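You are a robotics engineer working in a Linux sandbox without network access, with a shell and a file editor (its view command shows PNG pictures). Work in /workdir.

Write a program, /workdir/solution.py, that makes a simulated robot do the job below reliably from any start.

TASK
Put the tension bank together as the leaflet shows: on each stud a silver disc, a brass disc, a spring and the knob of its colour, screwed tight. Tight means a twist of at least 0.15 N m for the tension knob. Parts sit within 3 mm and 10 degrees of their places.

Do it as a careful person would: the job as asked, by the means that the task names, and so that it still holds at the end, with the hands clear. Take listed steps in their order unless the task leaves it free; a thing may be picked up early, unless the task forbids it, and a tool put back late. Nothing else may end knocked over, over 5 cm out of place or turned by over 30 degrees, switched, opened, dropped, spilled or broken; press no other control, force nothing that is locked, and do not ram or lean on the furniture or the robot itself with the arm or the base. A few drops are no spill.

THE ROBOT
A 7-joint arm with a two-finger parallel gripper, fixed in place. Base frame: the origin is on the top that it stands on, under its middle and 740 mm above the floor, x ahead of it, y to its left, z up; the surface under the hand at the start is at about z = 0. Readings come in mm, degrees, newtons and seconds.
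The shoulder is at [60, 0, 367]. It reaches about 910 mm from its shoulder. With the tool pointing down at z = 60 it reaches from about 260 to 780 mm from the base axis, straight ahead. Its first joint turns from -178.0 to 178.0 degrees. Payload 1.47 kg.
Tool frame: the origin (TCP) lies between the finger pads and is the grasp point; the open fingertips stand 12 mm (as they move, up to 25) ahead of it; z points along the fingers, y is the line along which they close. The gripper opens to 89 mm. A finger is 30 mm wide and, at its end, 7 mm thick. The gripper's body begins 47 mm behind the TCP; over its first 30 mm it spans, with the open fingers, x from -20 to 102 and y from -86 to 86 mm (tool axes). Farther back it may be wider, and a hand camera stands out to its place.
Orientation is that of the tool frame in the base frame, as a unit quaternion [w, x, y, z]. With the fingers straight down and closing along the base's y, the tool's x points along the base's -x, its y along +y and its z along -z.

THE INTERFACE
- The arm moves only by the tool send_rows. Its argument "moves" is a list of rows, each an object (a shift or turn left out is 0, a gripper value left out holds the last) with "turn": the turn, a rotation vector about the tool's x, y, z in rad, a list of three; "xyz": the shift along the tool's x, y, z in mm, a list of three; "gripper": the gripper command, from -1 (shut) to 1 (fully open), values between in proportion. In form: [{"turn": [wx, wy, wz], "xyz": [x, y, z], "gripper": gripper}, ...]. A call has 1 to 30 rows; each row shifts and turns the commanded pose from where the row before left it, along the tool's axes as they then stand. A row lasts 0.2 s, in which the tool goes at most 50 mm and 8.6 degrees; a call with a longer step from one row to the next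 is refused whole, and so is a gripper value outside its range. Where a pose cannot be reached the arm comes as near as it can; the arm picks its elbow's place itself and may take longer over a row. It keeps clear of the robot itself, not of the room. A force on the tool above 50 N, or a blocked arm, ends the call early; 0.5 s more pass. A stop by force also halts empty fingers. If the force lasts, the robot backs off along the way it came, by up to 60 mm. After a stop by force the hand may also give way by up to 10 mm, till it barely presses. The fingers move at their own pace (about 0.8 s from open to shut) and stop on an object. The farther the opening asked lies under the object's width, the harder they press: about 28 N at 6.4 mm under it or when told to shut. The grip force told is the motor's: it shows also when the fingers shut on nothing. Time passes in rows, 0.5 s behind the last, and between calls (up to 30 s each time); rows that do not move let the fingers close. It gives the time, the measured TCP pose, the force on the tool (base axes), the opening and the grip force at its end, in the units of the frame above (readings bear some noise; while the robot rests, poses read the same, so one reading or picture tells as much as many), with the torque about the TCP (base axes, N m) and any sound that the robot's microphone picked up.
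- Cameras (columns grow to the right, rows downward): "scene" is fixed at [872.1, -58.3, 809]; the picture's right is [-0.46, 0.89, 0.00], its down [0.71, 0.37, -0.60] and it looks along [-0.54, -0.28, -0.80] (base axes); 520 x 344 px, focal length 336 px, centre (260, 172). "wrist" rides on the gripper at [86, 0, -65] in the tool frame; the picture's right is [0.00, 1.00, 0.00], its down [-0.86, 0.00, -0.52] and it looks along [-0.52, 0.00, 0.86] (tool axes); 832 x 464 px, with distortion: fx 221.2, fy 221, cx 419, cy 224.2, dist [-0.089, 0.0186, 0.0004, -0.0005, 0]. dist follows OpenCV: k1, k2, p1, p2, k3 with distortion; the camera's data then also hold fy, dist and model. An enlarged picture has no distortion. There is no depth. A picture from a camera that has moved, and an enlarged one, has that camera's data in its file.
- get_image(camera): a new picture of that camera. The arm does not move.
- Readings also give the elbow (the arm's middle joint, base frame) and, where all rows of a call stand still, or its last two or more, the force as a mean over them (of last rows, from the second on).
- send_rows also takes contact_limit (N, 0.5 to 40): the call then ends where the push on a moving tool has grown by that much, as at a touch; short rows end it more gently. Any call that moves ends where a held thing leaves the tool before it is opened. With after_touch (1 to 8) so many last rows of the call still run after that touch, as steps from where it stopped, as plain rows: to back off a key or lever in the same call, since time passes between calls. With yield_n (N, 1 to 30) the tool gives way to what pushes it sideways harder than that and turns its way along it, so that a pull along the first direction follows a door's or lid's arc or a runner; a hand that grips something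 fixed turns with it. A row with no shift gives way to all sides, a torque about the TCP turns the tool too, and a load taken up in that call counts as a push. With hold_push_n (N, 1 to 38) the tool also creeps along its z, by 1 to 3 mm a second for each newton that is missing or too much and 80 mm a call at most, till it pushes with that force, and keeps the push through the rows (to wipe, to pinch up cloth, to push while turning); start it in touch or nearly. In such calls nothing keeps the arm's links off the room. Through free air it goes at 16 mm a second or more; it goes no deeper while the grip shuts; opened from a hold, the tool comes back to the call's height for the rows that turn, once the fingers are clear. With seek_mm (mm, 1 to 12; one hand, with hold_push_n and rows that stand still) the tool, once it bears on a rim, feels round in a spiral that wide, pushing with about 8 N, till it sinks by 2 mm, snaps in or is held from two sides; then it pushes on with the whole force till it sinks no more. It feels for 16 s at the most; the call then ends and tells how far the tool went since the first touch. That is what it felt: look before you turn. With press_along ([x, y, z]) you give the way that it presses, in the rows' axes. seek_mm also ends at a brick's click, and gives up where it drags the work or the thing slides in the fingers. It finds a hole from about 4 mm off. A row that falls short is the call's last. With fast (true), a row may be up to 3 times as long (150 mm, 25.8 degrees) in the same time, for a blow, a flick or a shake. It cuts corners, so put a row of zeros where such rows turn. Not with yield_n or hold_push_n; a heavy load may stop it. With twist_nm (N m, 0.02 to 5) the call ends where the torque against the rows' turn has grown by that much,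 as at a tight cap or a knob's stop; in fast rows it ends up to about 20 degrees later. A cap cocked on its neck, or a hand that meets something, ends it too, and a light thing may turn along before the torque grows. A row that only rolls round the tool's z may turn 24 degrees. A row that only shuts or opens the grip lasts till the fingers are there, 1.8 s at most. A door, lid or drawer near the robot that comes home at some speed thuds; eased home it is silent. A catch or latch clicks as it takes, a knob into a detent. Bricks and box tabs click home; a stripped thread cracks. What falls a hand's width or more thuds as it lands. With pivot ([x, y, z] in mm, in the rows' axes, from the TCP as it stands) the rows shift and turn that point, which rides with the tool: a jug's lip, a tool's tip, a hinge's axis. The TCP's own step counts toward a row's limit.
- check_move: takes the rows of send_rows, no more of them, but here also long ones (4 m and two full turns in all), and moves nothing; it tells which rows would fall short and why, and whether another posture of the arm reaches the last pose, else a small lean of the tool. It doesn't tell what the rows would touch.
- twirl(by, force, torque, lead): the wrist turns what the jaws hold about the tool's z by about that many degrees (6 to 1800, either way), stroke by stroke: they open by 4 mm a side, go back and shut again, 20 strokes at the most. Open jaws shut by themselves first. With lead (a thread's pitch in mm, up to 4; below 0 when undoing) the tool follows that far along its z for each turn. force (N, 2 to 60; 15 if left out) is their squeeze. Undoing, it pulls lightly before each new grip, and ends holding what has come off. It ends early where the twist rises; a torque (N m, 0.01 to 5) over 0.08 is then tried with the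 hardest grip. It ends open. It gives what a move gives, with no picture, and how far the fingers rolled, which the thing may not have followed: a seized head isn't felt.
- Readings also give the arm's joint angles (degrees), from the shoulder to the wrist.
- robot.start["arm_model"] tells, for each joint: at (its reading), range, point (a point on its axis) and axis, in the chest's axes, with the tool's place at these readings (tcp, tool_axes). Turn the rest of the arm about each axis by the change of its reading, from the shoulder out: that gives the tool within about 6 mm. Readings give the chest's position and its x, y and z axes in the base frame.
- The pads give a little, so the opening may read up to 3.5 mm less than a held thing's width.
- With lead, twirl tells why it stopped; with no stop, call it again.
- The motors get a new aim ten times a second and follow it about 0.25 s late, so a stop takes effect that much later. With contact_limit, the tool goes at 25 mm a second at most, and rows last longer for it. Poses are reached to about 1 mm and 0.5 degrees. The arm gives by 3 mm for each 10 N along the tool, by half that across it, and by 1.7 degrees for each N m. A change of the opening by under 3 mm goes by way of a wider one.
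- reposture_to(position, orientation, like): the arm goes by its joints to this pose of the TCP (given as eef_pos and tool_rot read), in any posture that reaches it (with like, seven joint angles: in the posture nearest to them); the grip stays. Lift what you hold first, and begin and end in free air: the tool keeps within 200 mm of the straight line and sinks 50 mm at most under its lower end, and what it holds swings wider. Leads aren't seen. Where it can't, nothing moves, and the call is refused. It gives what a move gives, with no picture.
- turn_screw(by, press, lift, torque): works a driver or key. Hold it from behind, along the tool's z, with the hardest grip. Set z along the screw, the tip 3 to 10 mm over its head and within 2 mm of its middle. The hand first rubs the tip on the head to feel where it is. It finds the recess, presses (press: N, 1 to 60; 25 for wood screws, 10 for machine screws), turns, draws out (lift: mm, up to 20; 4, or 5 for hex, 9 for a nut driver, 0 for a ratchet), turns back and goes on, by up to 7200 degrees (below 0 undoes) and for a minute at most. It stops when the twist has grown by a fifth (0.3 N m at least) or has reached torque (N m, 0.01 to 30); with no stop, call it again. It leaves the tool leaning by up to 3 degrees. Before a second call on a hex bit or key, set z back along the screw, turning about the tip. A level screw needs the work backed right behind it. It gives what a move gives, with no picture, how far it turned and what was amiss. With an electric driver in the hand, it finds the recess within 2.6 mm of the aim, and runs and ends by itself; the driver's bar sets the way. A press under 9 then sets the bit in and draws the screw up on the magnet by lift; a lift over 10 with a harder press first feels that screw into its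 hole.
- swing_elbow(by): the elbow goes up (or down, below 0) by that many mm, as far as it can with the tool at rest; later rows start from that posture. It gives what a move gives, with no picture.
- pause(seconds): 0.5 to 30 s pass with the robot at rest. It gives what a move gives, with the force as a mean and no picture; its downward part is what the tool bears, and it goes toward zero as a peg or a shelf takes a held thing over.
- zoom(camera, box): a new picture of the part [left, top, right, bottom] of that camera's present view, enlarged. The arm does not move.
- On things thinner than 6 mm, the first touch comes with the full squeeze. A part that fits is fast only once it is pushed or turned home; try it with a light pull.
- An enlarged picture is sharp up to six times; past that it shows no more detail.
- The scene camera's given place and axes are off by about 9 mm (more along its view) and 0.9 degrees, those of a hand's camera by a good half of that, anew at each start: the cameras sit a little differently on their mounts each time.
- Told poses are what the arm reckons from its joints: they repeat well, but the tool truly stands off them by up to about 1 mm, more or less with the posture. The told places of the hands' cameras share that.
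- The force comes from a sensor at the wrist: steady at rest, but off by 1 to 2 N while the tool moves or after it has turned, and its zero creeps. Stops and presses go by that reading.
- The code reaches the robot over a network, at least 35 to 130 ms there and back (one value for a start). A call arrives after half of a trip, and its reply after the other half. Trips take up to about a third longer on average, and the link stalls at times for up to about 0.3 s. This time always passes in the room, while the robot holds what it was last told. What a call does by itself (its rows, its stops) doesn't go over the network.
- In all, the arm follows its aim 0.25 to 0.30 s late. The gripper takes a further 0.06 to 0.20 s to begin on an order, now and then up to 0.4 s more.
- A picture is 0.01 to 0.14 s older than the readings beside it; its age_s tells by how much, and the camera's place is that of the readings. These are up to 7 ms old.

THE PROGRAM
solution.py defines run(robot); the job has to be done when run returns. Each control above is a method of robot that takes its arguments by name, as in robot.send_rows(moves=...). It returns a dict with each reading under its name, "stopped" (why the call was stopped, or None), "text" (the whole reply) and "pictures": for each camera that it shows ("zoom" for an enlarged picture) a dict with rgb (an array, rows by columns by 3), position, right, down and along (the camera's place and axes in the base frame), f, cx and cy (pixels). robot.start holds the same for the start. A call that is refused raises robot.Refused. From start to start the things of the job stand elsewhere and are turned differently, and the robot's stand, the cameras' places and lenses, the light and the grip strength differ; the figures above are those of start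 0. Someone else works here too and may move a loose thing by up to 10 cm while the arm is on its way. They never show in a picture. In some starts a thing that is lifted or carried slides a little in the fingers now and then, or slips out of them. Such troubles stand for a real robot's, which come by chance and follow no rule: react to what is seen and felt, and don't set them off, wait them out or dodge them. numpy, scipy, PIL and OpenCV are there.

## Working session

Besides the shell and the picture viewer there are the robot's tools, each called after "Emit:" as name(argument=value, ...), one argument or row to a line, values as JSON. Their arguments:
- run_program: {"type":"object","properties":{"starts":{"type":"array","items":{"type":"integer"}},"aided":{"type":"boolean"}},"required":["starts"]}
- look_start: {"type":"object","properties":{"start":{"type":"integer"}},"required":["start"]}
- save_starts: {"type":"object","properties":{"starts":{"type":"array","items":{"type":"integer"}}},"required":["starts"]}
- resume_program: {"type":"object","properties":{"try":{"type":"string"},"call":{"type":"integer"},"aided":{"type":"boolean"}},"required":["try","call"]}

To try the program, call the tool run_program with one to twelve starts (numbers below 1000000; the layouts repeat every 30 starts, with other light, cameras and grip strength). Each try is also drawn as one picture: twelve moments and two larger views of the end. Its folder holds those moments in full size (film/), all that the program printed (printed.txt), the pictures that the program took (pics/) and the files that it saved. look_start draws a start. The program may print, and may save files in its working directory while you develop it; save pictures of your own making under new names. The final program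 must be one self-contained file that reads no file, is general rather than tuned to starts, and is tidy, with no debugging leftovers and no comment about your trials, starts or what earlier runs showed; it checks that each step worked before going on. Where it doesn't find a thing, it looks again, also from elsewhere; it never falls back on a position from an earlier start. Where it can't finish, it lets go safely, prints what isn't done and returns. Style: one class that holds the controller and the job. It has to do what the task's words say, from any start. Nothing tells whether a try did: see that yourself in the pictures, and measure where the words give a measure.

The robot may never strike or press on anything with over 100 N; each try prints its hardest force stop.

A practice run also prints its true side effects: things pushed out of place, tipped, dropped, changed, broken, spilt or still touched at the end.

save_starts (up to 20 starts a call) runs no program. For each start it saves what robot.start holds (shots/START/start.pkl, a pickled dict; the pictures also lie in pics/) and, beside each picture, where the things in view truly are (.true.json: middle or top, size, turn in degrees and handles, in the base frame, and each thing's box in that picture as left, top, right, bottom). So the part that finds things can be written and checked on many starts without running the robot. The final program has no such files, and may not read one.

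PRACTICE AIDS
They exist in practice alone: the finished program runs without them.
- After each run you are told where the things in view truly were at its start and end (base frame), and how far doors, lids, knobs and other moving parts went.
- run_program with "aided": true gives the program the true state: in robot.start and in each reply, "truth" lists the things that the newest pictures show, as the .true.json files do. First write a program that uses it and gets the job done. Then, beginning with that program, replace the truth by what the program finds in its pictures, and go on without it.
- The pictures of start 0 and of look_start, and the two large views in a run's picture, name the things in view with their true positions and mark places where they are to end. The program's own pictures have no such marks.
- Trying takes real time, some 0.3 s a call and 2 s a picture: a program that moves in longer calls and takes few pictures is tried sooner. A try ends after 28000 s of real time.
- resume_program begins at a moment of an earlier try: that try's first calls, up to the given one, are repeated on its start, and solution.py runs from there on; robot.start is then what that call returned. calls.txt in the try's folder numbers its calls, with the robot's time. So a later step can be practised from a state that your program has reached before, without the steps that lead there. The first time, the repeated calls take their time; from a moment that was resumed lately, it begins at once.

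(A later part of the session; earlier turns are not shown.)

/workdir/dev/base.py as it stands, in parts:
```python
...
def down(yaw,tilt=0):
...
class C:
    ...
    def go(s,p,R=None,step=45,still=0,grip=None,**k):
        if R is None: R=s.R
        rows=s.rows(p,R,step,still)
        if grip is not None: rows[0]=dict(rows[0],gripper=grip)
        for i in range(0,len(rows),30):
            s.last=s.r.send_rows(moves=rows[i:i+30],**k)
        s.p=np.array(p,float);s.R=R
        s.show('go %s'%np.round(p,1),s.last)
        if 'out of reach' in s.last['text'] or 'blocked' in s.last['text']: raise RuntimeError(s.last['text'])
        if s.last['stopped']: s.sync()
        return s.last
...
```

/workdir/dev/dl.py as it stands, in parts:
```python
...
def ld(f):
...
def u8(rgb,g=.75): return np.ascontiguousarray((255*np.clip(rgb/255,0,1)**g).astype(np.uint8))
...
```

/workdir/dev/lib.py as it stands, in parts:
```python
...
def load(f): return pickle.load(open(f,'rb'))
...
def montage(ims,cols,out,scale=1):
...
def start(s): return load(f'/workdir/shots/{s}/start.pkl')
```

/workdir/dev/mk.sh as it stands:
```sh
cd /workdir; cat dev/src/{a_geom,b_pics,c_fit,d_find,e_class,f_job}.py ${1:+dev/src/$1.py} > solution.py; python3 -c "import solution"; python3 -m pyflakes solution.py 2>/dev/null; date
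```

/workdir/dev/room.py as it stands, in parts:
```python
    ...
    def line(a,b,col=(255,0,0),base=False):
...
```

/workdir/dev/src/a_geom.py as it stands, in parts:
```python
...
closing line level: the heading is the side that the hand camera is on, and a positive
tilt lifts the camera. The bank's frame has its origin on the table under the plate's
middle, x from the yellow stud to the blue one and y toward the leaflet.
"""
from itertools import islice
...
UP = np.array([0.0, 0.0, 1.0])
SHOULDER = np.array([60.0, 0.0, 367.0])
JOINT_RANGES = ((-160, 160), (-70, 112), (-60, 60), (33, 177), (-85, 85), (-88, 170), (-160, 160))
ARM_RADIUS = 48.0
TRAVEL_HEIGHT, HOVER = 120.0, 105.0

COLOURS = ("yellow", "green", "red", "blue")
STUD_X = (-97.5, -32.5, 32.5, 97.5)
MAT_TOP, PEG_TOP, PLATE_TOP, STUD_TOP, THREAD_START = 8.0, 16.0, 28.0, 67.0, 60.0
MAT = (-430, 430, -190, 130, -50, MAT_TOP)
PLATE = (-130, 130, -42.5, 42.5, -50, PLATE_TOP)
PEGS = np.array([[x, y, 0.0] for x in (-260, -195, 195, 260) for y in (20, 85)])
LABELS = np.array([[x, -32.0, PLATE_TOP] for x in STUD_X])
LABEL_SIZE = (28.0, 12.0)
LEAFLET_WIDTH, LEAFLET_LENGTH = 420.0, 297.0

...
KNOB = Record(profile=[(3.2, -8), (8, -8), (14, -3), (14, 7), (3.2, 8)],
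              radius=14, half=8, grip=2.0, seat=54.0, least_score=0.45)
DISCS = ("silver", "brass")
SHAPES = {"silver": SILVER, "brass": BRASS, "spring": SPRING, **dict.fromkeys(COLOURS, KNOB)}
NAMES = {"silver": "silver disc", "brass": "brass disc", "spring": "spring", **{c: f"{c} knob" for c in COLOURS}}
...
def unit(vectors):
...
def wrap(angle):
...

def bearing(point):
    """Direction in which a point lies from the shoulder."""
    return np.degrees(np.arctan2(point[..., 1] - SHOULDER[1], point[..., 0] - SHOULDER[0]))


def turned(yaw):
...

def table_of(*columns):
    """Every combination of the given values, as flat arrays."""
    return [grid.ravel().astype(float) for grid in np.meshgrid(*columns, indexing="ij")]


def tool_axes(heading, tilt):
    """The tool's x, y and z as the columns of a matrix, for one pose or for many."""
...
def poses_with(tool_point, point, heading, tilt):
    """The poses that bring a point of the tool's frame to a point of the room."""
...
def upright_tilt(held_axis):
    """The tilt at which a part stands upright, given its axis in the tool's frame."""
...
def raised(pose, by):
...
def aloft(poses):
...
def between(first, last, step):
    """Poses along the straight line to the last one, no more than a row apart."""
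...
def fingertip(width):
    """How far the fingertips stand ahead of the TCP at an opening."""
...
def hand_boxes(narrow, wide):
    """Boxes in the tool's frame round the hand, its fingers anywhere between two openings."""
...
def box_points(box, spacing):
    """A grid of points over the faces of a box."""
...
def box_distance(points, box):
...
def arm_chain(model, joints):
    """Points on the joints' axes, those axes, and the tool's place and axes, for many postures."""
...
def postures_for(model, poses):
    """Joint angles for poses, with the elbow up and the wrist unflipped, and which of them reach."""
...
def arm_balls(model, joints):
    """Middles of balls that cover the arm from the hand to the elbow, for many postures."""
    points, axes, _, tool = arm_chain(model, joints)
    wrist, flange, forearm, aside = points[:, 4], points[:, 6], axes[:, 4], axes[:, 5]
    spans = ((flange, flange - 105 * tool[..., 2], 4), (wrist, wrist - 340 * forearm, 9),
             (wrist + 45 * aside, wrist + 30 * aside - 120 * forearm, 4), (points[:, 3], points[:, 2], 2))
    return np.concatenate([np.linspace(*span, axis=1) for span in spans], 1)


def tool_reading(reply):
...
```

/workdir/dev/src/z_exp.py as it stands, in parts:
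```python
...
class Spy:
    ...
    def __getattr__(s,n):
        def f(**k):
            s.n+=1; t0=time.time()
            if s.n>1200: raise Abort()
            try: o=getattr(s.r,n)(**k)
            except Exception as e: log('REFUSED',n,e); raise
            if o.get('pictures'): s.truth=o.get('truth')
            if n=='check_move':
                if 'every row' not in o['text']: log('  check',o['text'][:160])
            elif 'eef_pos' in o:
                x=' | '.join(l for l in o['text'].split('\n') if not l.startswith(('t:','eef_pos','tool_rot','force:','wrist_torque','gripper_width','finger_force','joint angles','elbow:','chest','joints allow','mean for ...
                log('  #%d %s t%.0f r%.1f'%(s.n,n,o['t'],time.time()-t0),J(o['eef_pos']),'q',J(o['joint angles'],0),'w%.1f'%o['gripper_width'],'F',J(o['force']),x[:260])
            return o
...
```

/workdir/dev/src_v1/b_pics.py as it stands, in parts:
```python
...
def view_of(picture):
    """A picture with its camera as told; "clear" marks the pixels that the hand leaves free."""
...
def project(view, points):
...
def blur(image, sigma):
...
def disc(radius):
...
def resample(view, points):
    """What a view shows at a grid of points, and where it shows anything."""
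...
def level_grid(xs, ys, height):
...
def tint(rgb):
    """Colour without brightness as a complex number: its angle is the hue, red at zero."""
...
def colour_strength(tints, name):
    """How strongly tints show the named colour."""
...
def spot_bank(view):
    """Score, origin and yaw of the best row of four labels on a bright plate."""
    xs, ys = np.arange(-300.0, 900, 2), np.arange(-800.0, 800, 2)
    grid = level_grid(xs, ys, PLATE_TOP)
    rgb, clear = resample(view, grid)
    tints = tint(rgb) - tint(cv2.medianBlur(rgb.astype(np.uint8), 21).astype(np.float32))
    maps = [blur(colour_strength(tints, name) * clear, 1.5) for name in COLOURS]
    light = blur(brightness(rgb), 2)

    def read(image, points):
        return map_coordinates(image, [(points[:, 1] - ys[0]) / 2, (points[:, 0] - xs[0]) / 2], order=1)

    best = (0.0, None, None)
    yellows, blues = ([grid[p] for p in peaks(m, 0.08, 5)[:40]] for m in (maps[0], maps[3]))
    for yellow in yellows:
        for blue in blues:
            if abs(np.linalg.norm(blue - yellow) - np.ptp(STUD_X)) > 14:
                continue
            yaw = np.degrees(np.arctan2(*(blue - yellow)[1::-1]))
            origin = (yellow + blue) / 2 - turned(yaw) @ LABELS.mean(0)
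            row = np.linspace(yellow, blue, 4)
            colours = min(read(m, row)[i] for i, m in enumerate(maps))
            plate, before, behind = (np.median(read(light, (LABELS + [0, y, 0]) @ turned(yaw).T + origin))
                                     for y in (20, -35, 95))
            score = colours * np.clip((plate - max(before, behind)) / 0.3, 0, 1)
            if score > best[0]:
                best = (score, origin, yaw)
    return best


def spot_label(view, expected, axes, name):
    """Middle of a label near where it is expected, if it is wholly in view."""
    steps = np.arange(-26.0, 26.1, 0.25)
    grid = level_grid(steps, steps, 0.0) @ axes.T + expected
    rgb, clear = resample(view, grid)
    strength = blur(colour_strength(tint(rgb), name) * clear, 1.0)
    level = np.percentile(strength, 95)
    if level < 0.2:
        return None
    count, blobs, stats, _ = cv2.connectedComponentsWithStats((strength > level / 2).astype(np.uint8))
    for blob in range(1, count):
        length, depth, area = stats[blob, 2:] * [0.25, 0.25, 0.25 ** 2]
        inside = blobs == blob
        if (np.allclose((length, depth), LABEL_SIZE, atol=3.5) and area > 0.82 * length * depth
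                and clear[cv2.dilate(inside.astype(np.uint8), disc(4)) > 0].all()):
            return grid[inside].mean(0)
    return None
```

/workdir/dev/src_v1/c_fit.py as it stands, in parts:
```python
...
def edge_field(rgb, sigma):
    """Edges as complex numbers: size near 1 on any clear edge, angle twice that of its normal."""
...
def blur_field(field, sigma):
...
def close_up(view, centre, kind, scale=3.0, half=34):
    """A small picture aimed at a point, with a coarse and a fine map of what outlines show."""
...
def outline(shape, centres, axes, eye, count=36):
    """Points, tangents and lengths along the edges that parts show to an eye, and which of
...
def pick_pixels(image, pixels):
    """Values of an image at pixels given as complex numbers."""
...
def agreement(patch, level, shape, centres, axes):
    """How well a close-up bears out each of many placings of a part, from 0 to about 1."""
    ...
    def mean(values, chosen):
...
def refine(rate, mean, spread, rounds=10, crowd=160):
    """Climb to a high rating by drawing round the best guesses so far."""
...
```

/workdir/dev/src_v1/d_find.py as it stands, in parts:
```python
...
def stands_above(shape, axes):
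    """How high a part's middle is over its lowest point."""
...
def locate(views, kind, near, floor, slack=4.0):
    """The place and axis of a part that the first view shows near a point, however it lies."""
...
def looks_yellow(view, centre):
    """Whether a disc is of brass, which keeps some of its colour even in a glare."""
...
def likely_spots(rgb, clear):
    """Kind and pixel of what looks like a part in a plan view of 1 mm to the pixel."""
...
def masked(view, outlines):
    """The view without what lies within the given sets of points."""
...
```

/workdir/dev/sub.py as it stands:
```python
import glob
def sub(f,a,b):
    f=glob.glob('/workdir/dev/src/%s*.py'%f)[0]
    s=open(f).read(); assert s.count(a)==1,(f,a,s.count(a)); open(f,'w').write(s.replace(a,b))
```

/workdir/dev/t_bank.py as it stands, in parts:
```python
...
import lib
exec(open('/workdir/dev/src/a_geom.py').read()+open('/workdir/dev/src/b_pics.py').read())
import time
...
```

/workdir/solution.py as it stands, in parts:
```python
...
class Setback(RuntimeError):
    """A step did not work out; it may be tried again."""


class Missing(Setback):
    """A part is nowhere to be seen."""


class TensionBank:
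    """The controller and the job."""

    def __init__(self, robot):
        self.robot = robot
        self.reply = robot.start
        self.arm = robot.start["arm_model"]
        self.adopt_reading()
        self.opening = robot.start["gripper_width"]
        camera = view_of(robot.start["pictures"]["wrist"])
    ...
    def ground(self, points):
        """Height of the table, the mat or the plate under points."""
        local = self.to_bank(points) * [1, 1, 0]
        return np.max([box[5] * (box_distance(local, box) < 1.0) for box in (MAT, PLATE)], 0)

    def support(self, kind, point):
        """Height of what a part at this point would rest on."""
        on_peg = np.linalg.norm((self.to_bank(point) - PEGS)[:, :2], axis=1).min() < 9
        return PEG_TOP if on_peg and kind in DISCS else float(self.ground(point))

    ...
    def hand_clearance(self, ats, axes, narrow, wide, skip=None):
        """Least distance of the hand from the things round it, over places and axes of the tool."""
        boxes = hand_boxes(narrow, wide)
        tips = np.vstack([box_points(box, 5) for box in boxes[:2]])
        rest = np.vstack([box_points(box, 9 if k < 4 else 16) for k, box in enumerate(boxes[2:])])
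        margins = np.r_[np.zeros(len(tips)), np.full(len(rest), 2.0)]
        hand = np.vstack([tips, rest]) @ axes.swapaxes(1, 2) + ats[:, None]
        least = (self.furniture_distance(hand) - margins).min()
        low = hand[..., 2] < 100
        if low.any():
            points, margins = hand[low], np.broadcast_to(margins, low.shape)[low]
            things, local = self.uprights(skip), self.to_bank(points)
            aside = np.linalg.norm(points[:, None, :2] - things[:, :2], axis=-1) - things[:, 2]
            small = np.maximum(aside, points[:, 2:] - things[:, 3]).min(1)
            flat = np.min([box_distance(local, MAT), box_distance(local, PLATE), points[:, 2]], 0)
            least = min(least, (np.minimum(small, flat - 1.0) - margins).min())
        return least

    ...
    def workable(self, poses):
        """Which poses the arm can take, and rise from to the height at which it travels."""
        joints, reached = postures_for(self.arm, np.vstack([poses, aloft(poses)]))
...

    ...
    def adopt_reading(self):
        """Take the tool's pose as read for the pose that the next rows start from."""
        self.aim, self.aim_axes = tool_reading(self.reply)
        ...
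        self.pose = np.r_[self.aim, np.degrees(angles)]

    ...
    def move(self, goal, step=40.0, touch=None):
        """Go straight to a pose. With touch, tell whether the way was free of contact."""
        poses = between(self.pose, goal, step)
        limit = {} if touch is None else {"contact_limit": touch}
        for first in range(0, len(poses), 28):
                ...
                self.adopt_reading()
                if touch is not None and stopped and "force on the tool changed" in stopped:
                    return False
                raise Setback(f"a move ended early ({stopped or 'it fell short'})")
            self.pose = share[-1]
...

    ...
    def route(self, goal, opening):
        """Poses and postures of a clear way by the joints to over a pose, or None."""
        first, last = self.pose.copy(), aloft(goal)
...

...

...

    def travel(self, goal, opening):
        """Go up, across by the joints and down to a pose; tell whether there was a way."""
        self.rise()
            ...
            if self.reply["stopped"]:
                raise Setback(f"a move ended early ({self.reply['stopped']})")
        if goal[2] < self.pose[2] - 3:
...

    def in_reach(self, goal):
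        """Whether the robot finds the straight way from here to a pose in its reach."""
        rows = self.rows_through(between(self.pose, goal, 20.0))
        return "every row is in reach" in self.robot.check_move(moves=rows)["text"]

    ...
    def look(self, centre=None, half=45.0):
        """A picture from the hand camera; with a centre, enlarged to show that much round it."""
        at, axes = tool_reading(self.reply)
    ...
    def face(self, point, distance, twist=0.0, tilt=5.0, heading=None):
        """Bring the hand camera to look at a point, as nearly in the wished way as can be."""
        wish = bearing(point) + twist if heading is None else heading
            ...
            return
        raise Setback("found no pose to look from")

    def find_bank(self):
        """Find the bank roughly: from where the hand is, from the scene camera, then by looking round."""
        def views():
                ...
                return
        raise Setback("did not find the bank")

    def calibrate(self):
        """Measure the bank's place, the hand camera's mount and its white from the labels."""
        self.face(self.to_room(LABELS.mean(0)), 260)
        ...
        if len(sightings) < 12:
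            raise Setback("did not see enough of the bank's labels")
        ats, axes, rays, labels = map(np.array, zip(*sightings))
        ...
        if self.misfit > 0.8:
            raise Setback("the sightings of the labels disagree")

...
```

```bash
cd /workdir && python3 - <<'E'
exec(open('/workdir/dev/dl.py').read())
import json,re
r='runs/014_start1'; st=lib.start(1)
J=[j for j in sorted(glob.glob(r+'/pics/*.json')) if 'scene' not in j and '000_' not in j]
for f,js in zip(sorted(glob.glob(r+'/v*.pkl')),J):
    d=ld(f)
    j=json.load(open(js)); at,ax=d.view.tool
    pos=np.array(j['position']); A=np.array([j['right'],j['down'],j['along']]).T
    print(d.call,js[-14:],d.tag,(pos-at)@ax,Rotation.from_matrix(ax.T@A).as_euler('zyx',degrees=True),j.get('age_s'))
ims=[]
for r in ('runs/014_start1','runs/014_start12'):
  m=lib.start(int(r.split('start')[1]))['arm_model']
  for n in ('s0','ssilver','sgreen'):
    p,q=pickle.load(open(r+'/%s.pkl'%n,'rb')); v=view_of(p); im=cv2.resize(u8(v.rgb),None,fx=2,fy=2)
    for b in arm_balls(m,np.array([q]))[0]:
        x,y=project(v,b)*2; z=(b-v.origin)@v.axes[:,2]
        if z>80: cv2.circle(im,(int(x),int(y)),int(2*v.focal[0]*48/z),(255,0,0),1)
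    ims.append(im)
montage(ims,3,'dev/m.png',.55)
E
```

```text
2 002_wrist.json calibrate [ 87.47  -0.55 -63.58] [ 90.01 -31.21  -0.13] 0.036
4 005_wrist.json calibrate [ 87.73  -0.06 -63.32] [ 90.1  -31.22  -0.  ] 0.016
6 007_wrist.json calibrate [ 86.4   -1.4  -63.56] [ 90.09 -31.16  -0.04] 0.025
8 010_wrist.json calibrate [ 86.83  -1.25 -63.78] [ 90.01 -31.11  -0.07] 0.036
11 013_wrist.json calibrate [ 87.34  -0.39 -63.21] [ 90.05 -31.17  -0.11] 0.038
14 017_wrist.json calibrate [ 87.99  -0.18 -64.49] [ 90.09 -31.26  -0.  ] 0.039
16 019_wrist.json calibrate [ 86.58   1.   -63.67] [ 90.08 -31.21   0.06] 0.033
18 021_wrist.json calibrate [ 86.62   1.25 -63.84] [ 90.07 -31.24   0.08] 0.025
20 024_wrist.json measure_leaflet [ 86.59   1.4  -63.94] [ 90.21 -31.11   0.13] 0.02
23 027_wrist.json scan [ 87.06   0.94 -63.51] [ 90.17 -31.26   0.11] 0.035
25 030_wrist.json scan [ 87.7   -0.19 -63.86] [ 90.11 -31.16  -0.1 ] 0.039
27 032_wrist.json scan [ 87.01  -0.63 -63.62] [ 90.13 -31.08  -0.04] 0.014
29 035_wrist.json scan [ 87.68  -0.77 -63.45] [ 90.07 -31.15   0.04] 0.042
31 037_wrist.json scan [ 87.22  -0.39 -63.64] [ 90.12 -31.18  -0.02] 0.033
33 040_wrist.json scan [ 87.96   0.22 -63.94] [ 90.06 -31.26   0.06] 0.017
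36 /043_zoom.json examine [ 87.63   0.55 -63.38] [ 90.05 -31.22  -0.04] 0.037
41 /049_zoom.json pick [ 87.61   0.56 -63.6 ] [ 90.   -31.28  -0.09] 0.036
51 /061_zoom.json run [ 87.53   0.58 -63.61] [ 90.14 -31.2   -0.02] 0.026
56 /067_zoom.json run [ 87.68   0.33 -63.61] [ 90.07 -31.26  -0.  ] 0.044
61 /074_zoom.json run [ 87.38   0.03 -63.87] [ 90.09 -31.19  -0.  ] 0.038
66 /081_zoom.json run [ 87.62   0.04 -63.91] [ 90.08 -31.23  -0.07] 0.015
69 /084_zoom.json thread_on [ 87.38   0.21 -63.23] [ 90.1  -31.25  -0.02] 0.02
76 /093_zoom.json examine [ 87.45   0.32 -63.63] [ 90.13 -31.19   0.06] 0.033
81 /099_zoom.json pick [ 87.49  -0.23 -63.64] [ 90.02 -31.13  -0.15] 0.025
91 /110_zoom.json run [ 87.61  -0.15 -63.84] [ 90.06 -31.17  -0.04] 0.028
96 /116_zoom.json run [ 87.59   0.06 -63.47] [ 90.11 -31.18   0.03] 0.031
101 /122_zoom.json run [ 87.5  -0.2 -63.5] [ 90.1  -31.22  -0.02] 0.033
106 /128_zoom.json run [ 87.49  -0.12 -63.73] [ 90.19 -31.21   0.04] 0.015
109 /131_zoom.json thread_on [ 87.82  -0.1  -63.75] [ 90.1  -31.25  -0.05] 0.027
113 /135_zoom.json thread_on [ 87.39  -0.02 -63.95] [ 90.06 -31.15  -0.07] 0.025
117 /140_zoom.json thread_on [ 87.47   0.09 -63.65] [ 90.05 -31.15  -0.08] 0.014
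121 /144_zoom.json thread_on [ 87.81  -0.   -63.74] [ 90.07 -31.26   0.04] 0.025
125 /149_zoom.json thread_on [ 87.58   0.09 -63.46] [ 90.09 -31.19   0.05] 0.02
```

View /workdir/dev/m.png

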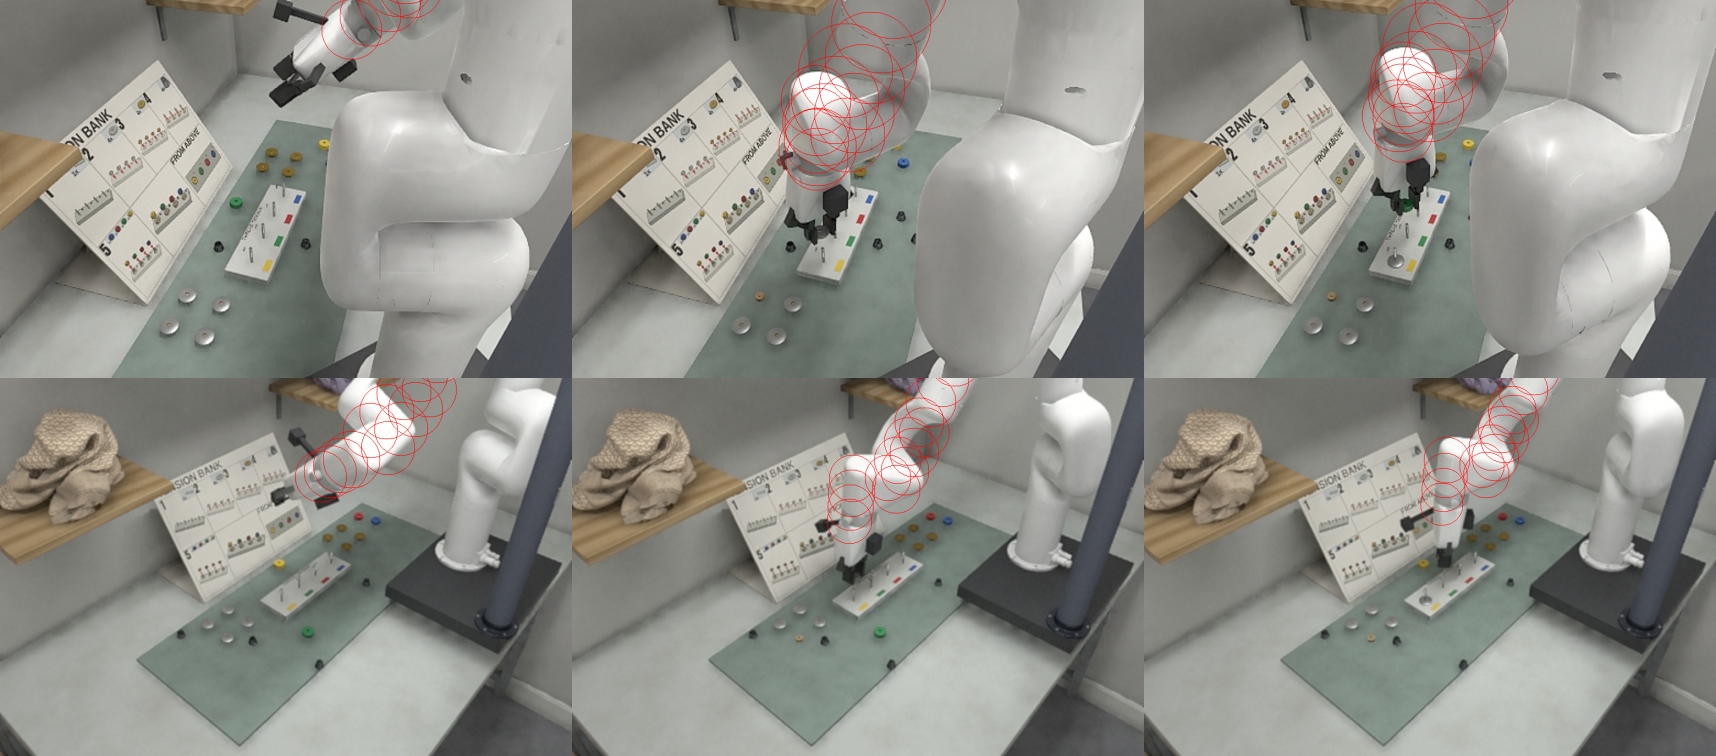

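```bash
cd /workdir && export OMP_NUM_THREADS=1 && python3 - <<'E'
exec(open('/workdir/dev/dl.py').read())
ims=[]
for s in (12,0,21,26,4,16):
    v=view_of(lib.start(s)['pictures']['scene'])
    g=level_grid(np.arange(-300.,300,2),np.arange(300.,-300,-2),lib.start(s)['chest position'][2]-267)
    im=u8(resample(v,g)[0])
    for k in range(0,300,50): im[k,::3]=255,0,0; im[::3,k]=255,0,0
    ims.append(im); print(s,v.origin,lib.start(s)['chest position'])
montage(ims,3,'dev/m.png',1.2)
# label sizes
rows=[]
for r in ('runs/013_start21','runs/014_start12','runs/014_start1'):
  for f in sorted(glob.glob(r+'/v*.pkl'))[:78]:
    d=ld(f)
    if d.tag not in('calibrate','thread_on','tighten','run'): continue
    for k,name in enumerate(COLOURS):
        e=LABELS[k]@turned(d.yaw).T+d.origin; steps=np.arange(-26.,26.1,.25); grid=level_grid(steps,steps,0.)@turned(d.yaw).T+e
        rgb,clear=resample(d.view,grid); st=blur(colour_strength(tint(rgb),name)*clear,1.); lv=np.percentile(st,95)
        if lv<.2: continue
        n,bl,stats,_=cv2.connectedComponentsWithStats((st>lv/2).astype(np.uint8))
        for b in range(1,n):
            L,D,A=stats[b,2:]*[.25,.25,.0625]; ins=bl==b
            if np.allclose((L,D),LABEL_SIZE,atol=3.5) and A>.82*L*D and clear[cv2.dilate(ins.astype(np.uint8),disc(4))>0].all():
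                yy,xx=np.nonzero(ins); rows.append((d.tag=='calibrate',k,L,D,A,xx.std()*.25*12**.5,yy.std()*.25*12**.5))
R=np.array(rows)
for cal in (1,0):
    for k in range(4):
        x=R[(R[:,0]==cal)&(R[:,1]==k)][:,2:]; print(cal,k,len(x),'min',x.min(0),'med',np.median(x,0),'max',x.max(0))
E
```

```text
12 [-298.6 1038.4  877.6] [-0.0, -0.1, 367.1]
0 [872.1 -58.3 809. ] [-0.1, 0.1, 367.1]
21 [ 864.6 -196.3  741.9] [0.0, -0.1, 366.8]
26 [-103.4 1045.8 1043.5] [0.1, -0.1, 366.9]
4 [819.  141.  744.6] [0.0, 0.1, 366.9]
16 [1038.6 -255.6  747.2] [-0.2, 0.1, 367.0]
1 0 19 min [ 26.75  11.   285.69  25.9   10.84] med [ 27.25  11.5  304.25  26.71  11.24] max [ 27.5   11.75 317.38  27.29  11.57]
1 1 21 min [ 26.5   10.5  257.12  25.7    9.87] med [ 27.25  11.   288.12  26.8   10.67] max [ 27.75  11.5  311.06  27.65  11.21]
1 2 21 min [ 26.25  10.5  273.81  25.83  10.37] med [ 27.    11.   292.25  26.67  10.91] max [ 27.5   11.5  310.31  27.42  11.29]
1 3 18 min [ 25.5   10.75 266.    25.04  10.42] med [ 27.    11.   293.12  26.76  10.92] max [ 27.5   11.5  309.5   27.37  11.26]
0 0 20 min [ 27.5   11.5  277.12  26.45  10.51] med [ 27.62  11.75 317.41  27.45  11.57] max [ 27.75  12.5  325.06  27.81  11.74]
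0 1 24 min [ 27.75  11.5  312.25  27.71  11.25] med [ 28.    11.5  321.53  27.95  11.48] max [ 28.5   12.75 329.94  28.1   11.73]
0 2 21 min [ 27.5   11.5  315.31  27.41  11.45] med [ 27.75  11.75 318.75  27.69  11.54] max [ 28.25  12.75 326.25  27.89  11.74]
0 3 9 min [ 27.5   11.5  314.94  27.47  11.38] med [ 27.75  11.5  316.56  27.54  11.47] max [ 27.75  11.75 318.19  27.7   11.51]
```

View /workdir/dev/m.png

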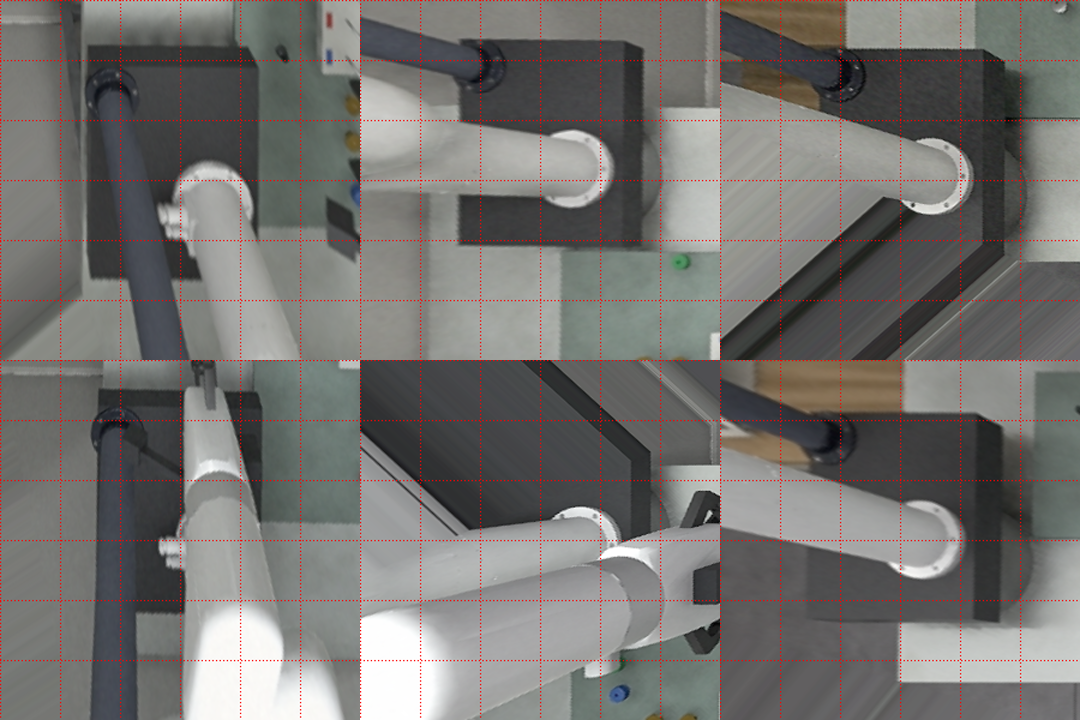

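```bash
cd /workdir && export OMP_NUM_THREADS=1 OPENBLAS_NUM_THREADS=1 && cat > dev/src/e_class.py <<'E'


class Setback(RuntimeError):
    """A step did not work out; it may be tried again."""


class Missing(Setback):
    """A part is nowhere to be seen."""


class TensionBank:
    """The controller and the job."""

    def __init__(self, robot):
        self.robot = robot
        self.reply = robot.start
        self.arm = robot.start["arm_model"]
        self.adopt_reading()
        self.opening = robot.start["gripper_width"]
        camera = view_of(robot.start["pictures"]["wrist"])
        self.camera_origin = (camera.origin - self.aim) @ self.aim_axes
        self.camera_axes = self.aim_axes.T @ camera.axes
        self.lens = Record(focal=camera.focal, middle=camera.middle, size=camera.rgb.shape[1::-1])
        self.white = np.ones(3, np.float32)
        self.board = self.bank = None
        self.leaflet = Record(origin=np.array([0.0, 150.0, 0.0]), yaw=0.0, lean=27.0, width=620.0)
        self.parts = []
        self.stacks = [[] for _ in STUD_X]
        self.held = None

    # ------------------------------------------------------------ the work place

    def stud(self, index, height):
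        return to_room(self.bank, [STUD_X[index], 0, height])

    def ground(self, points):
        """Height of the table, the mat or the plate under points."""
        return np.max([box[5] * (box_distance(to_frame(frame, points) * [1, 1, 0], box) < 1.0)
                       for frame, box in ((self.board, MAT), (self.bank, PLATE))], 0)

    def support(self, kind, point):
        """Height of what a part at this point would rest on."""
        on_peg = np.linalg.norm((to_frame(self.board, point) - PEGS)[:, :2], axis=1).min() < 9
        return PEG_TOP if on_peg and kind in DISCS else float(self.ground(point))

    def furniture_distance(self, points):
        """Distance from the leaflet, the wall and its shelves, and the robot's own stand."""
        local = to_frame(self.board, points)
        sheet = (local - self.leaflet.origin) @ leaning(self.leaflet.yaw, self.leaflet.lean)
        half = self.leaflet.width / 2
        mirrored = np.abs(local) * [1, 0, 0] + local * [0, 1, 1]
        posts = [np.maximum(np.linalg.norm(points[..., :2] - place, axis=-1) - radius, points[..., 2] - top)
                 for place, radius, top in ROBOT_POSTS]
        return np.min([box_distance(sheet, (-half, half, 0, 300, 0, LEAFLET_LENGTH)) - 4,
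                       box_distance(mirrored, SHELF), box_distance(local, WALL),
                       box_distance(points, ROBOT_STAND), *posts], 0)

    def uprights(self, skip):
        """x, y, radius and top of the small things, but for the part or the stack's stud to skip."""
        things = [(*peg[:2], 9, 21) for peg in to_room(self.board, PEGS)]
        things += [(*guide[:2], 6, 38) for guide in to_room(self.bank, GUIDES)]
        for index, stack in enumerate(self.stacks):
            place = self.stud(index, 0)[:2]
            things += [(*place, SHAPES[kind].radius + 1.5, top_of(kind)) for kind in stack]
            if skip is not stack:
                things.append((*place, 8, STUD_TOP + 3))
        for part in self.parts:
            shape = SHAPES[part.kind]
            if part is not skip:
                level = abs(part.axis[2]) > 0.95
                things.append((*part.centre[:2], shape.radius + (2 if level else 4),
                               part.centre[2] + 2 + (shape.half if level else shape.radius)))
        return np.array(things, float)

    def hand_clearance(self, ats, axes, narrow, wide, skip=None):
        """Least distance of the hand from the things round it, over places and axes of the tool."""
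        boxes = hand_boxes(narrow, wide)
        tips = np.vstack([box_points(box, 5) for box in boxes[:2]])
        rest = np.vstack([box_points(box, 9 if k < 4 else 16) for k, box in enumerate(boxes[2:])])
        margins = np.r_[np.zeros(len(tips)), np.full(len(rest), 2.0)]
        hand = np.vstack([tips, rest]) @ axes.swapaxes(1, 2) + ats[:, None]
        least = (self.furniture_distance(hand) - margins).min()
        low = hand[..., 2] < 100
        if low.any():
            points, margins = hand[low], np.broadcast_to(margins, low.shape)[low]
            things = self.uprights(skip)
            aside = np.linalg.norm(points[:, None, :2] - things[:, :2], axis=-1) - things[:, 2]
            small = np.maximum(aside, points[:, 2:] - things[:, 3]).min(1)
            flat = np.min([box_distance(to_frame(self.board, points), MAT),
                           box_distance(to_frame(self.bank, points), PLATE), points[:, 2]], 0)
            least = min(least, (np.minimum(small, flat - 1.0) - margins).min())
        return least

    def clearance(self, poses, narrow, wide, skip=None):
        poses = np.atleast_2d(poses)
        return self.hand_clearance(poses[:, :3], tool_axes(poses[:, 3], poses[:, 4]), narrow, wide, skip)

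    def arm_clearance(self, joints):
        return self.furniture_distance(arm_balls(self.arm, joints)).min(1) - ARM_RADIUS

    def workable(self, poses):
        """Which poses the arm can take, and rise from to the height at which it travels."""
        joints, reached = postures_for(self.arm, np.vstack([poses, aloft(poses)]))
        return (reached & (self.arm_clearance(joints) > 0)).reshape(2, -1).all(0)

    # ------------------------------------------------------------ moving

    def adopt_reading(self):
        """Take the tool's pose as read for the pose that the next rows start from."""
        self.aim, self.aim_axes = tool_reading(self.reply)
        closing, camera = self.aim_axes[:, 1], self.aim_axes[:, 0]
        angles = np.arctan2([closing[0], camera[2]], [-closing[1], -self.aim_axes[2, 2]])
        self.pose = np.r_[self.aim, np.degrees(angles)]

    def rows_through(self, poses):
        rows, at, axes = [], self.aim, self.aim_axes
        for pose in poses:
            next_axes = tool_axes(*pose[3:])
            rows.append({"xyz": ((pose[:3] - at) @ axes).tolist(),
                         "turn": Rotation.from_matrix(axes.T @ next_axes).as_rotvec().tolist()})
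            at, axes = pose[:3], next_axes
        return rows

    def move(self, goal, step=40.0, touch=None):
        """Go straight to a pose. With touch, tell whether the way was free of contact."""
        poses = between(self.pose, goal, step)
        limit = {} if touch is None else {"contact_limit": touch}
        for first in range(0, len(poses), 28):
            share = poses[first:first + 28]
            self.reply = self.robot.send_rows(moves=self.rows_through(share) + [{}], **limit)
            at, axes = tool_reading(self.reply)
            stopped = self.reply["stopped"]
            if stopped or np.linalg.norm(at - share[-1, :3]) > 4 or "out of reach" in self.reply["text"]:
                self.adopt_reading()
                if touch is not None and stopped and "force on the tool changed" in stopped:
                    return False
                raise Setback(f"a move ended early ({stopped or 'it fell short'})")
            self.pose = share[-1]
            wanted = tool_axes(*self.pose[3:])
            error = Rotation.from_matrix(wanted.T @ axes).as_rotvec()
            self.aim = self.pose[:3] + 0.3 * (at - self.pose[:3])
            self.aim_axes = wanted @ Rotation.from_rotvec(0.3 * error).as_matrix()
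        return True

    def set_opening(self, width):
        self.opening = width
        self.reply = self.robot.send_rows(moves=[{"gripper": float(np.clip(width / 44.5 - 1, -1, 1))}])
        return self.reply["gripper_width"]

    def rise(self):
        if self.pose[2] < TRAVEL_HEIGHT - 3:
            self.move(aloft(self.pose))

    def route(self, goal, opening):
        """Poses and postures of a clear way by the joints to over a pose, or None."""
        first, last = self.pose.copy(), aloft(goal)
        for pose in (first, last):
            pose[3] = bearing(pose) + wrap(pose[3] - bearing(pose))
        front = to_room(self.board, [0, -60, 190])
        ways = [[last], [raised((first + last) / 2, 40), last], [np.r_[front, bearing(front), 0], last],
                [np.r_[front, first[3:]], np.r_[front, last[3:]], last], np.linspace(first, last, 4)[1:]]

        def room(joints):
            return min(self.hand_clearance(*arm_chain(self.arm, joints)[2:], opening, opening),
                       self.arm_clearance(joints).min())

        present = np.array([self.reply["joint angles"]], float)
        needed = min(room(present), 1) - 1
        for way in ways:
            postures, reached = postures_for(self.arm, np.array(way))
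            corners = np.vstack([present, postures])
            if reached.all() and all(room(np.linspace(a, b, int(np.abs(b - a).max() / 4) + 4)) >= needed
                                     for a, b in zip(corners, corners[1:])):
                return list(zip(way, postures))
        return None

    def travel(self, goal, opening):
        """Go up, across by the joints and down to a pose; tell whether there was a way."""
        self.rise()
        way = self.route(goal, opening)
        if way is None:
            return False
        for pose, posture in way:
            x, y, z, w = Rotation.from_matrix(tool_axes(*pose[3:])).as_quat().tolist()
            try:
                self.reply = self.robot.reposture_to(position=pose[:3].tolist(), orientation=[w, x, y, z],
                                                     like=posture.tolist())
            except self.robot.Refused:
                return False
            self.adopt_reading()
            if self.reply["stopped"]:
                raise Setback(f"a move ended early ({self.reply['stopped']})")
        if goal[2] < self.pose[2] - 3:
            if not self.in_reach(goal):
                return False
            self.move(goal)
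        return True

    def in_reach(self, goal):
        """Whether the robot finds the straight way from here to a pose in its reach."""
        rows = self.rows_through(between(self.pose, goal, 20.0))
        return "every row is in reach" in self.robot.check_move(moves=rows)["text"]

    # ------------------------------------------------------------ looking

    def look(self, centre=None, half=45.0):
        """A picture from the hand camera; with a centre, enlarged to show that much round it."""
        at, axes = tool_reading(self.reply)
        origin, camera_axes = at + axes @ self.camera_origin, axes @ self.camera_axes
        if centre is None:
            picture = self.robot.get_image(camera="wrist")["pictures"]["wrist"]
        else:
            local = (centre - origin) @ camera_axes
            size = np.array(self.lens.size, float)
            rows = 2 * half * self.lens.focal[0] * np.linalg.norm(local) / local[2] ** 2
            extent = size * np.clip(rows / size[1], 1 / 6, 1)
            middle = local[:2] / local[2] * self.lens.focal + self.lens.middle
            corner = np.clip(middle - extent / 2, 0, size - extent)
            box = [int(value) for value in (*corner, *(corner + extent))]
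            picture = self.robot.zoom(camera="wrist", box=box)["pictures"]["zoom"]
        view = view_of(picture)
        view.rgb /= self.white
        view.origin, view.axes, view.tool = origin, camera_axes, (at, axes)
        width = self.reply["gripper_width"]
        return masked(view, [box_points(box, 10) @ axes.T + at for box in hand_boxes(width - 1, width + 2)[:7]])

    def face(self, point, distance, twist=0.0, tilt=5.0):
        """Bring the hand camera to look at a point, as nearly in the wished way as can be."""
        twists, tilts, extra = table_of(np.arange(-180, 180, 15), np.arange(-30, 61, 10), [0, 50])
        cost = (twists / 50) ** 2 + (tilts / 15) ** 2 + extra / 25
        sight = np.array([-np.sin(np.radians(12)), 0, np.cos(np.radians(12))])
        poses = poses_with(self.camera_origin + (distance + extra)[:, None] * sight, point,
                           bearing(point) + twist + twists, tilt + tilts)
        usable = self.workable(poses) & (poses[:, 2] > 95) & (poses[:, 4] < 66)
        width = max(self.opening, self.reply["gripper_width"])
        poses = poses[usable][np.argsort(cost[usable])]
        clear = (pose for pose in poses if self.clearance(pose, width, width) > 5)
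        if not any(self.travel(pose, width) for pose in islice(clear, 12)):
            raise Setback("found no pose to look from")

    def find_bank(self):
        """Find the bank roughly: from where the hand is, from the scene camera, then by looking round."""
        def views():
            yield view_of(self.robot.start["pictures"]["wrist"])
            yield view_of(self.robot.start["pictures"]["scene"])
            side = bearing(self.pose)
            drawn_in = SHOULDER + turned(side) @ [330, 0, -60]
            self.move(np.r_[drawn_in, self.pose[3:]])
            yield view_of(self.robot.get_image(camera="scene")["pictures"]["scene"])
            for twist in np.copysign(1, wrap(self.pose[3] - side)) * np.array([120, 60, 0, -60, -120]):
                self.move(np.r_[drawn_in, side + twist, 15])
                yield self.look()

        self.board = self.bank = next(filter(None, map(spot_bank, views())), None)
        if self.bank is None:
            raise Setback("did not find the bank")

    def calibrate(self):
        """Measure the bank's place, the hand camera's mount and its white from the labels."""
        self.face(to_room(self.bank, LABELS.mean(0)), 260)
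        view = self.look()
        self.board = self.bank = rough = spot_bank(view) or self.bank
        plate = resample(view, to_room(rough, level_grid(np.arange(-110, 110), np.arange(-18, 30), PLATE_TOP)))[0]
        white = np.median(plate.reshape(-1, 3), 0) * self.white
        self.white = (white / white.mean()).astype(np.float32)
        sightings = []
        for x, twist, tilt, distance in ((0, 0, 0, 240), (-110, -100, 5, 170), (110, -60, 5, 170), (0, 0, 25, 170),
                                         (0, 0, -20, 170), (-110, 60, 5, 170), (110, 100, 5, 170)):
            self.face(to_room(rough, LABELS.mean(0) + [x, 0, 0]), distance, twist, tilt)
            view = self.look()
            sightings += [(*view.tool, unit(seen - view.origin) @ view.axes, LABELS[k])
                          for k, seen in spot_labels(view, rough, 2.8).items()]
        if len(sightings) < 12:
            raise Setback("did not see enough of the bank's labels")
        ats, axes, rays, labels = map(np.array, zip(*sightings))

        def corrected(change):
            return (self.camera_origin + change[:3],
                    self.camera_axes @ Rotation.from_rotvec(change[3:6], degrees=True).as_matrix(),
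                    Record(origin=rough.origin + [*change[6:8], 0], yaw=rough.yaw + change[8]))

        def misfit(change):
            camera_origin, camera_axes, bank = corrected(change)
            eyes, sights = ats + axes @ camera_origin, (axes @ (rays @ camera_axes.T)[..., None])[..., 0]
            hits = eyes + sights * (PLATE_TOP - eyes[:, 2:]) / sights[:, 2:]
            return np.r_[(hits - to_room(bank, labels))[:, :2].ravel(), 0.02 * change[:3], 0.2 * change[3:6]]

        solution = least_squares(misfit, np.zeros(9), loss="soft_l1", f_scale=0.4)
        if np.median(np.abs(solution.fun)) > 0.6:
            raise Setback("the sightings of the labels disagree")
        self.camera_origin, self.camera_axes, self.bank = corrected(solution.x)
        self.board = self.bank

    def follow_bank(self, view, index):
        """Bring the place of the bank, which lies loose, up to date; tell whether the stud is where it was."""
        before = self.stud(index, 0)
        seen = spot_labels(view, self.bank, 1.2)
        if seen:
            yaw = self.bank.yaw
            if len(seen) > 1:
                turn = wrap(direction(seen[max(seen)] - seen[min(seen)]) - yaw)
                yaw += turn if abs(turn) > 0.8 / (max(seen) - min(seen)) else 0.0
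            origins = [point - turned(yaw) @ LABELS[k] for k, point in seen.items()]
            weights = [0.25 ** abs(k - index) for k in seen]
            self.bank = Record(origin=np.average(origins, 0, weights), yaw=yaw)
        if seen and np.linalg.norm(self.stud(index, 0) - before) < 3:
            return True
        self.face(to_room(self.bank, LABELS.mean(0)), 250, tilt=-10)
        self.bank = spot_bank(self.look()) or self.bank
        return False
E
python3 - <<'E'
exec(open('/workdir/dev/sub.py').read())
sub('a_geom','(wrist + 45 * aside, wrist + 30 * aside - 120 * forearm, 4)','(wrist - 50 * aside, wrist - 35 * aside - 120 * forearm, 4)')
sub('a_geom','''ARM_RADIUS = 48.0
''','''ARM_RADIUS = 48.0
ROBOT_STAND = (-145, 145, -145, 225, -50, 105)
ROBOT_POSTS = (((60, 0), 75, 400), ((-100, 170), 60, 2000))
''')
sub('a_geom','''LABELS = np''','''SHELF = (235, 2000, 140, 2000, 325, 2000)
WALL = (-2000, 2000, 375, 2000, -50, 2000)
GUIDES = np.array([[x + 22, 24.0, PLATE_TOP] for x in STUD_X])
LABELS = np''')
sub('a_geom','''def bearing(point):
    """Direction in which a point lies from the shoulder."""
    return np.degrees(np.arctan2(point[..., 1] - SHOULDER[1], point[..., 0] - SHOULDER[0]))
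''','''def direction(vector):
    return np.degrees(np.arctan2(vector[..., 1], vector[..., 0]))


def bearing(point):
    """Direction in which a point lies from the shoulder."""
    return direction(point[..., :3] - SHOULDER)
''')
sub('a_geom','''def table_of(''','''def leaning(yaw, lean):
    return Rotation.from_euler("xz", np.stack([-lean, yaw], -1), degrees=True).as_matrix()


def to_room(frame, points):
    return np.asarray(points, float) @ turned(frame.yaw).T + frame.origin


def to_frame(frame, points):
    return (points - frame.origin) @ turned(frame.yaw)


def top_of(kind):
    """The height that a part reaches on its stud; a knob's, before it is screwed down."""
    return (THREAD_START if kind in COLOURS else SHAPES[kind].seat) + 2 * SHAPES[kind].half


def table_of(''')
sub('a_geom','''tilt lifts the camera. The bank's frame has its origin on the table under the plate's
middle, x from the yellow stud to the blue one and y toward the leaflet.''','''tilt lifts the camera. The bank's frame has its origin on the table under the plate's
middle, x from the yellow stud to the blue one and y toward the leaflet. The board's frame
is the bank's as first found; the mat, the pegs and the furniture are given in it.''')
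sub('b_pics','''    """Score, origin and yaw of the best row of four labels on a bright plate."""''','''    """The frame of the best row of four labels on a bright plate, if there is one."""''')
sub('b_pics','best = (0.0, None, None)','best, best_score = None, 0.14')
sub('b_pics','''            yaw = np.degrees(np.arctan2(*(blue - yellow)[1::-1]))
            origin = (yellow + blue) / 2 - turned(yaw) @ LABELS.mean(0)
''','''            yaw = direction(blue - yellow)
            bank = Record(origin=(yellow + blue) / 2 - turned(yaw) @ LABELS.mean(0), yaw=yaw)
''')
sub('b_pics','''            plate, before, behind = (np.median(read(light, (LABELS + [0, y, 0]) @ turned(yaw).T + origin))
                                     for y in (20, -35, 95))
''','''            plate, before, behind = (np.median(read(light, to_room(bank, LABELS + [0, y, 0]))) for y in (20, -35, 95))
''')
sub('b_pics','''            if score > best[0]:
                best = (score, origin, yaw)
''','''            if score > best_score:
                best, best_score = bank, score
''')
s=open('dev/src/b_pics.py').read(); s=s[:s.index('def spot_label(')]+'''def spot_labels(view, bank, slack):
    """Middles, by stud, of the labels that are near their places and whole to within slack."""
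    steps = np.arange(-26.0, 26.1, 0.25)
    seen = {}
    for index, name in enumerate(COLOURS):
        grid = to_room(bank, level_grid(steps, steps, 0.0) + LABELS[index])
        rgb, clear = resample(view, grid)
        strength = blur(colour_strength(tint(rgb), name) * clear, 1.0)
        level = max(np.percentile(strength, 95), 0.2)
        count, blobs, stats, _ = cv2.connectedComponentsWithStats((strength > level / 2).astype(np.uint8))
        for blob in range(1, count):
            length, depth, area = stats[blob, 2:] * [0.25, 0.25, 0.25 ** 2]
            inside = blobs == blob
            if (np.allclose((length, depth), LABEL_SIZE, atol=slack) and area > (0.93 - 0.03 * slack) * length * depth
                    and clear[cv2.dilate(inside.astype(np.uint8), disc(4)) > 0].all()):
                seen[index] = grid[inside].mean(0)
    return seen


'''
open('dev/src/b_pics.py','w').write(s)
E
cat > dev/src/f_job.py <<'E'

    def measure_leaflet(self):
        """Narrow the room kept free for the leaflet to where its edges are seen."""
        middle = to_room(self.board, [0, 220, 120])
        self.face(middle, 380, wrap(self.board.yaw + 90 - bearing(middle)), tilt=50)
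        view = self.look()
        fine = edge_field(view.rgb, 1.0) * view.clear
        share = (np.arange(30) + 0.5) / 30
        corners = np.array([[-1, 0, 0], [1, 0, 0], [1, 0, 1], [-1, 0, 1]]) * [LEAFLET_WIDTH / 2, 0, LEAFLET_LENGTH]
        sides = np.roll(corners, -1, 0) - corners
        border = (corners[:, None] + share[:, None] * sides[:, None]).reshape(-1, 3)
        ahead = border + np.repeat(unit(sides), len(share), 0)

        def rate(guesses, edges):
            axes = leaning(guesses[:, 2], guesses[:, 3]).swapaxes(1, 2)
            origins = (guesses[:, :3] * [1, 1, 0])[:, None]
            pixels, ends = (project(view, to_room(self.board, p @ axes + origins)) @ [1, 1j] for p in (border, ahead))
            normals = 1j * (ends - pixels) / np.abs(ends - pixels)
            return (pick_pixels(edges, pixels) * np.conj(normals) ** 2).real.mean(1)

        guesses = np.column_stack(table_of(np.arange(-100, 101, 5), np.arange(145, 176, 5), np.arange(-4, 5, 2), [28]))
        fits = [refine(lambda guesses: rate(guesses, fine), guess, (3, 3, 1, 1))
                for guess in guesses[np.argsort(-rate(guesses, blur_field(fine, 2.5)))[:8]]]
        (x, y, yaw, lean), score = max(fits, key=lambda fit: fit[1])
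        if score > 0.4:
            self.leaflet = Record(origin=np.array([x, y, 0]), yaw=yaw, lean=lean, width=LEAFLET_WIDTH + 8)

    def identify(self, views, kind, near):
        """The part that the views show near a point, if any; brass and yellow look alike from afar."""
        kinds = ("brass", "yellow") if kind in ("brass", "yellow") else (kind,)
        part = max((locate(views, k, near, self.support(k, near)) for k in kinds), key=lambda fit: fit.score)
        if kind == "silver" and any(looks_yellow(view, part.centre) for view in views):
            return self.identify(views, "brass", near)
        return part if part.score > SHAPES[part.kind].least_score else None

    def notice(self, view):
        """Add the loose parts that a view shows to those known."""
        hidden = [label + box_points((-17, 17, -9, 9, 0, 1), 40) for label in LABELS]
        hidden += [box_points((x - 17, x + 17, -17, 17, PLATE_TOP, top_of(stack[-1]) + 2), 60)
                   for x, stack in zip(STUD_X, self.stacks) if stack]
        grid = to_room(self.board, level_grid(np.arange(-470.0, 470), np.arange(-390.0, 340), 17.0))
        rgb, clear = resample(masked(view, [to_room(self.bank, points) for points in hidden]), grid)
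        inside = cv2.erode(clear.astype(np.uint8), disc(6)) > 0
        for kind, pixel in likely_spots(rgb, clear):
            point = grid[pixel]
            sight = np.linspace(point, view.origin, 40)[:-2]
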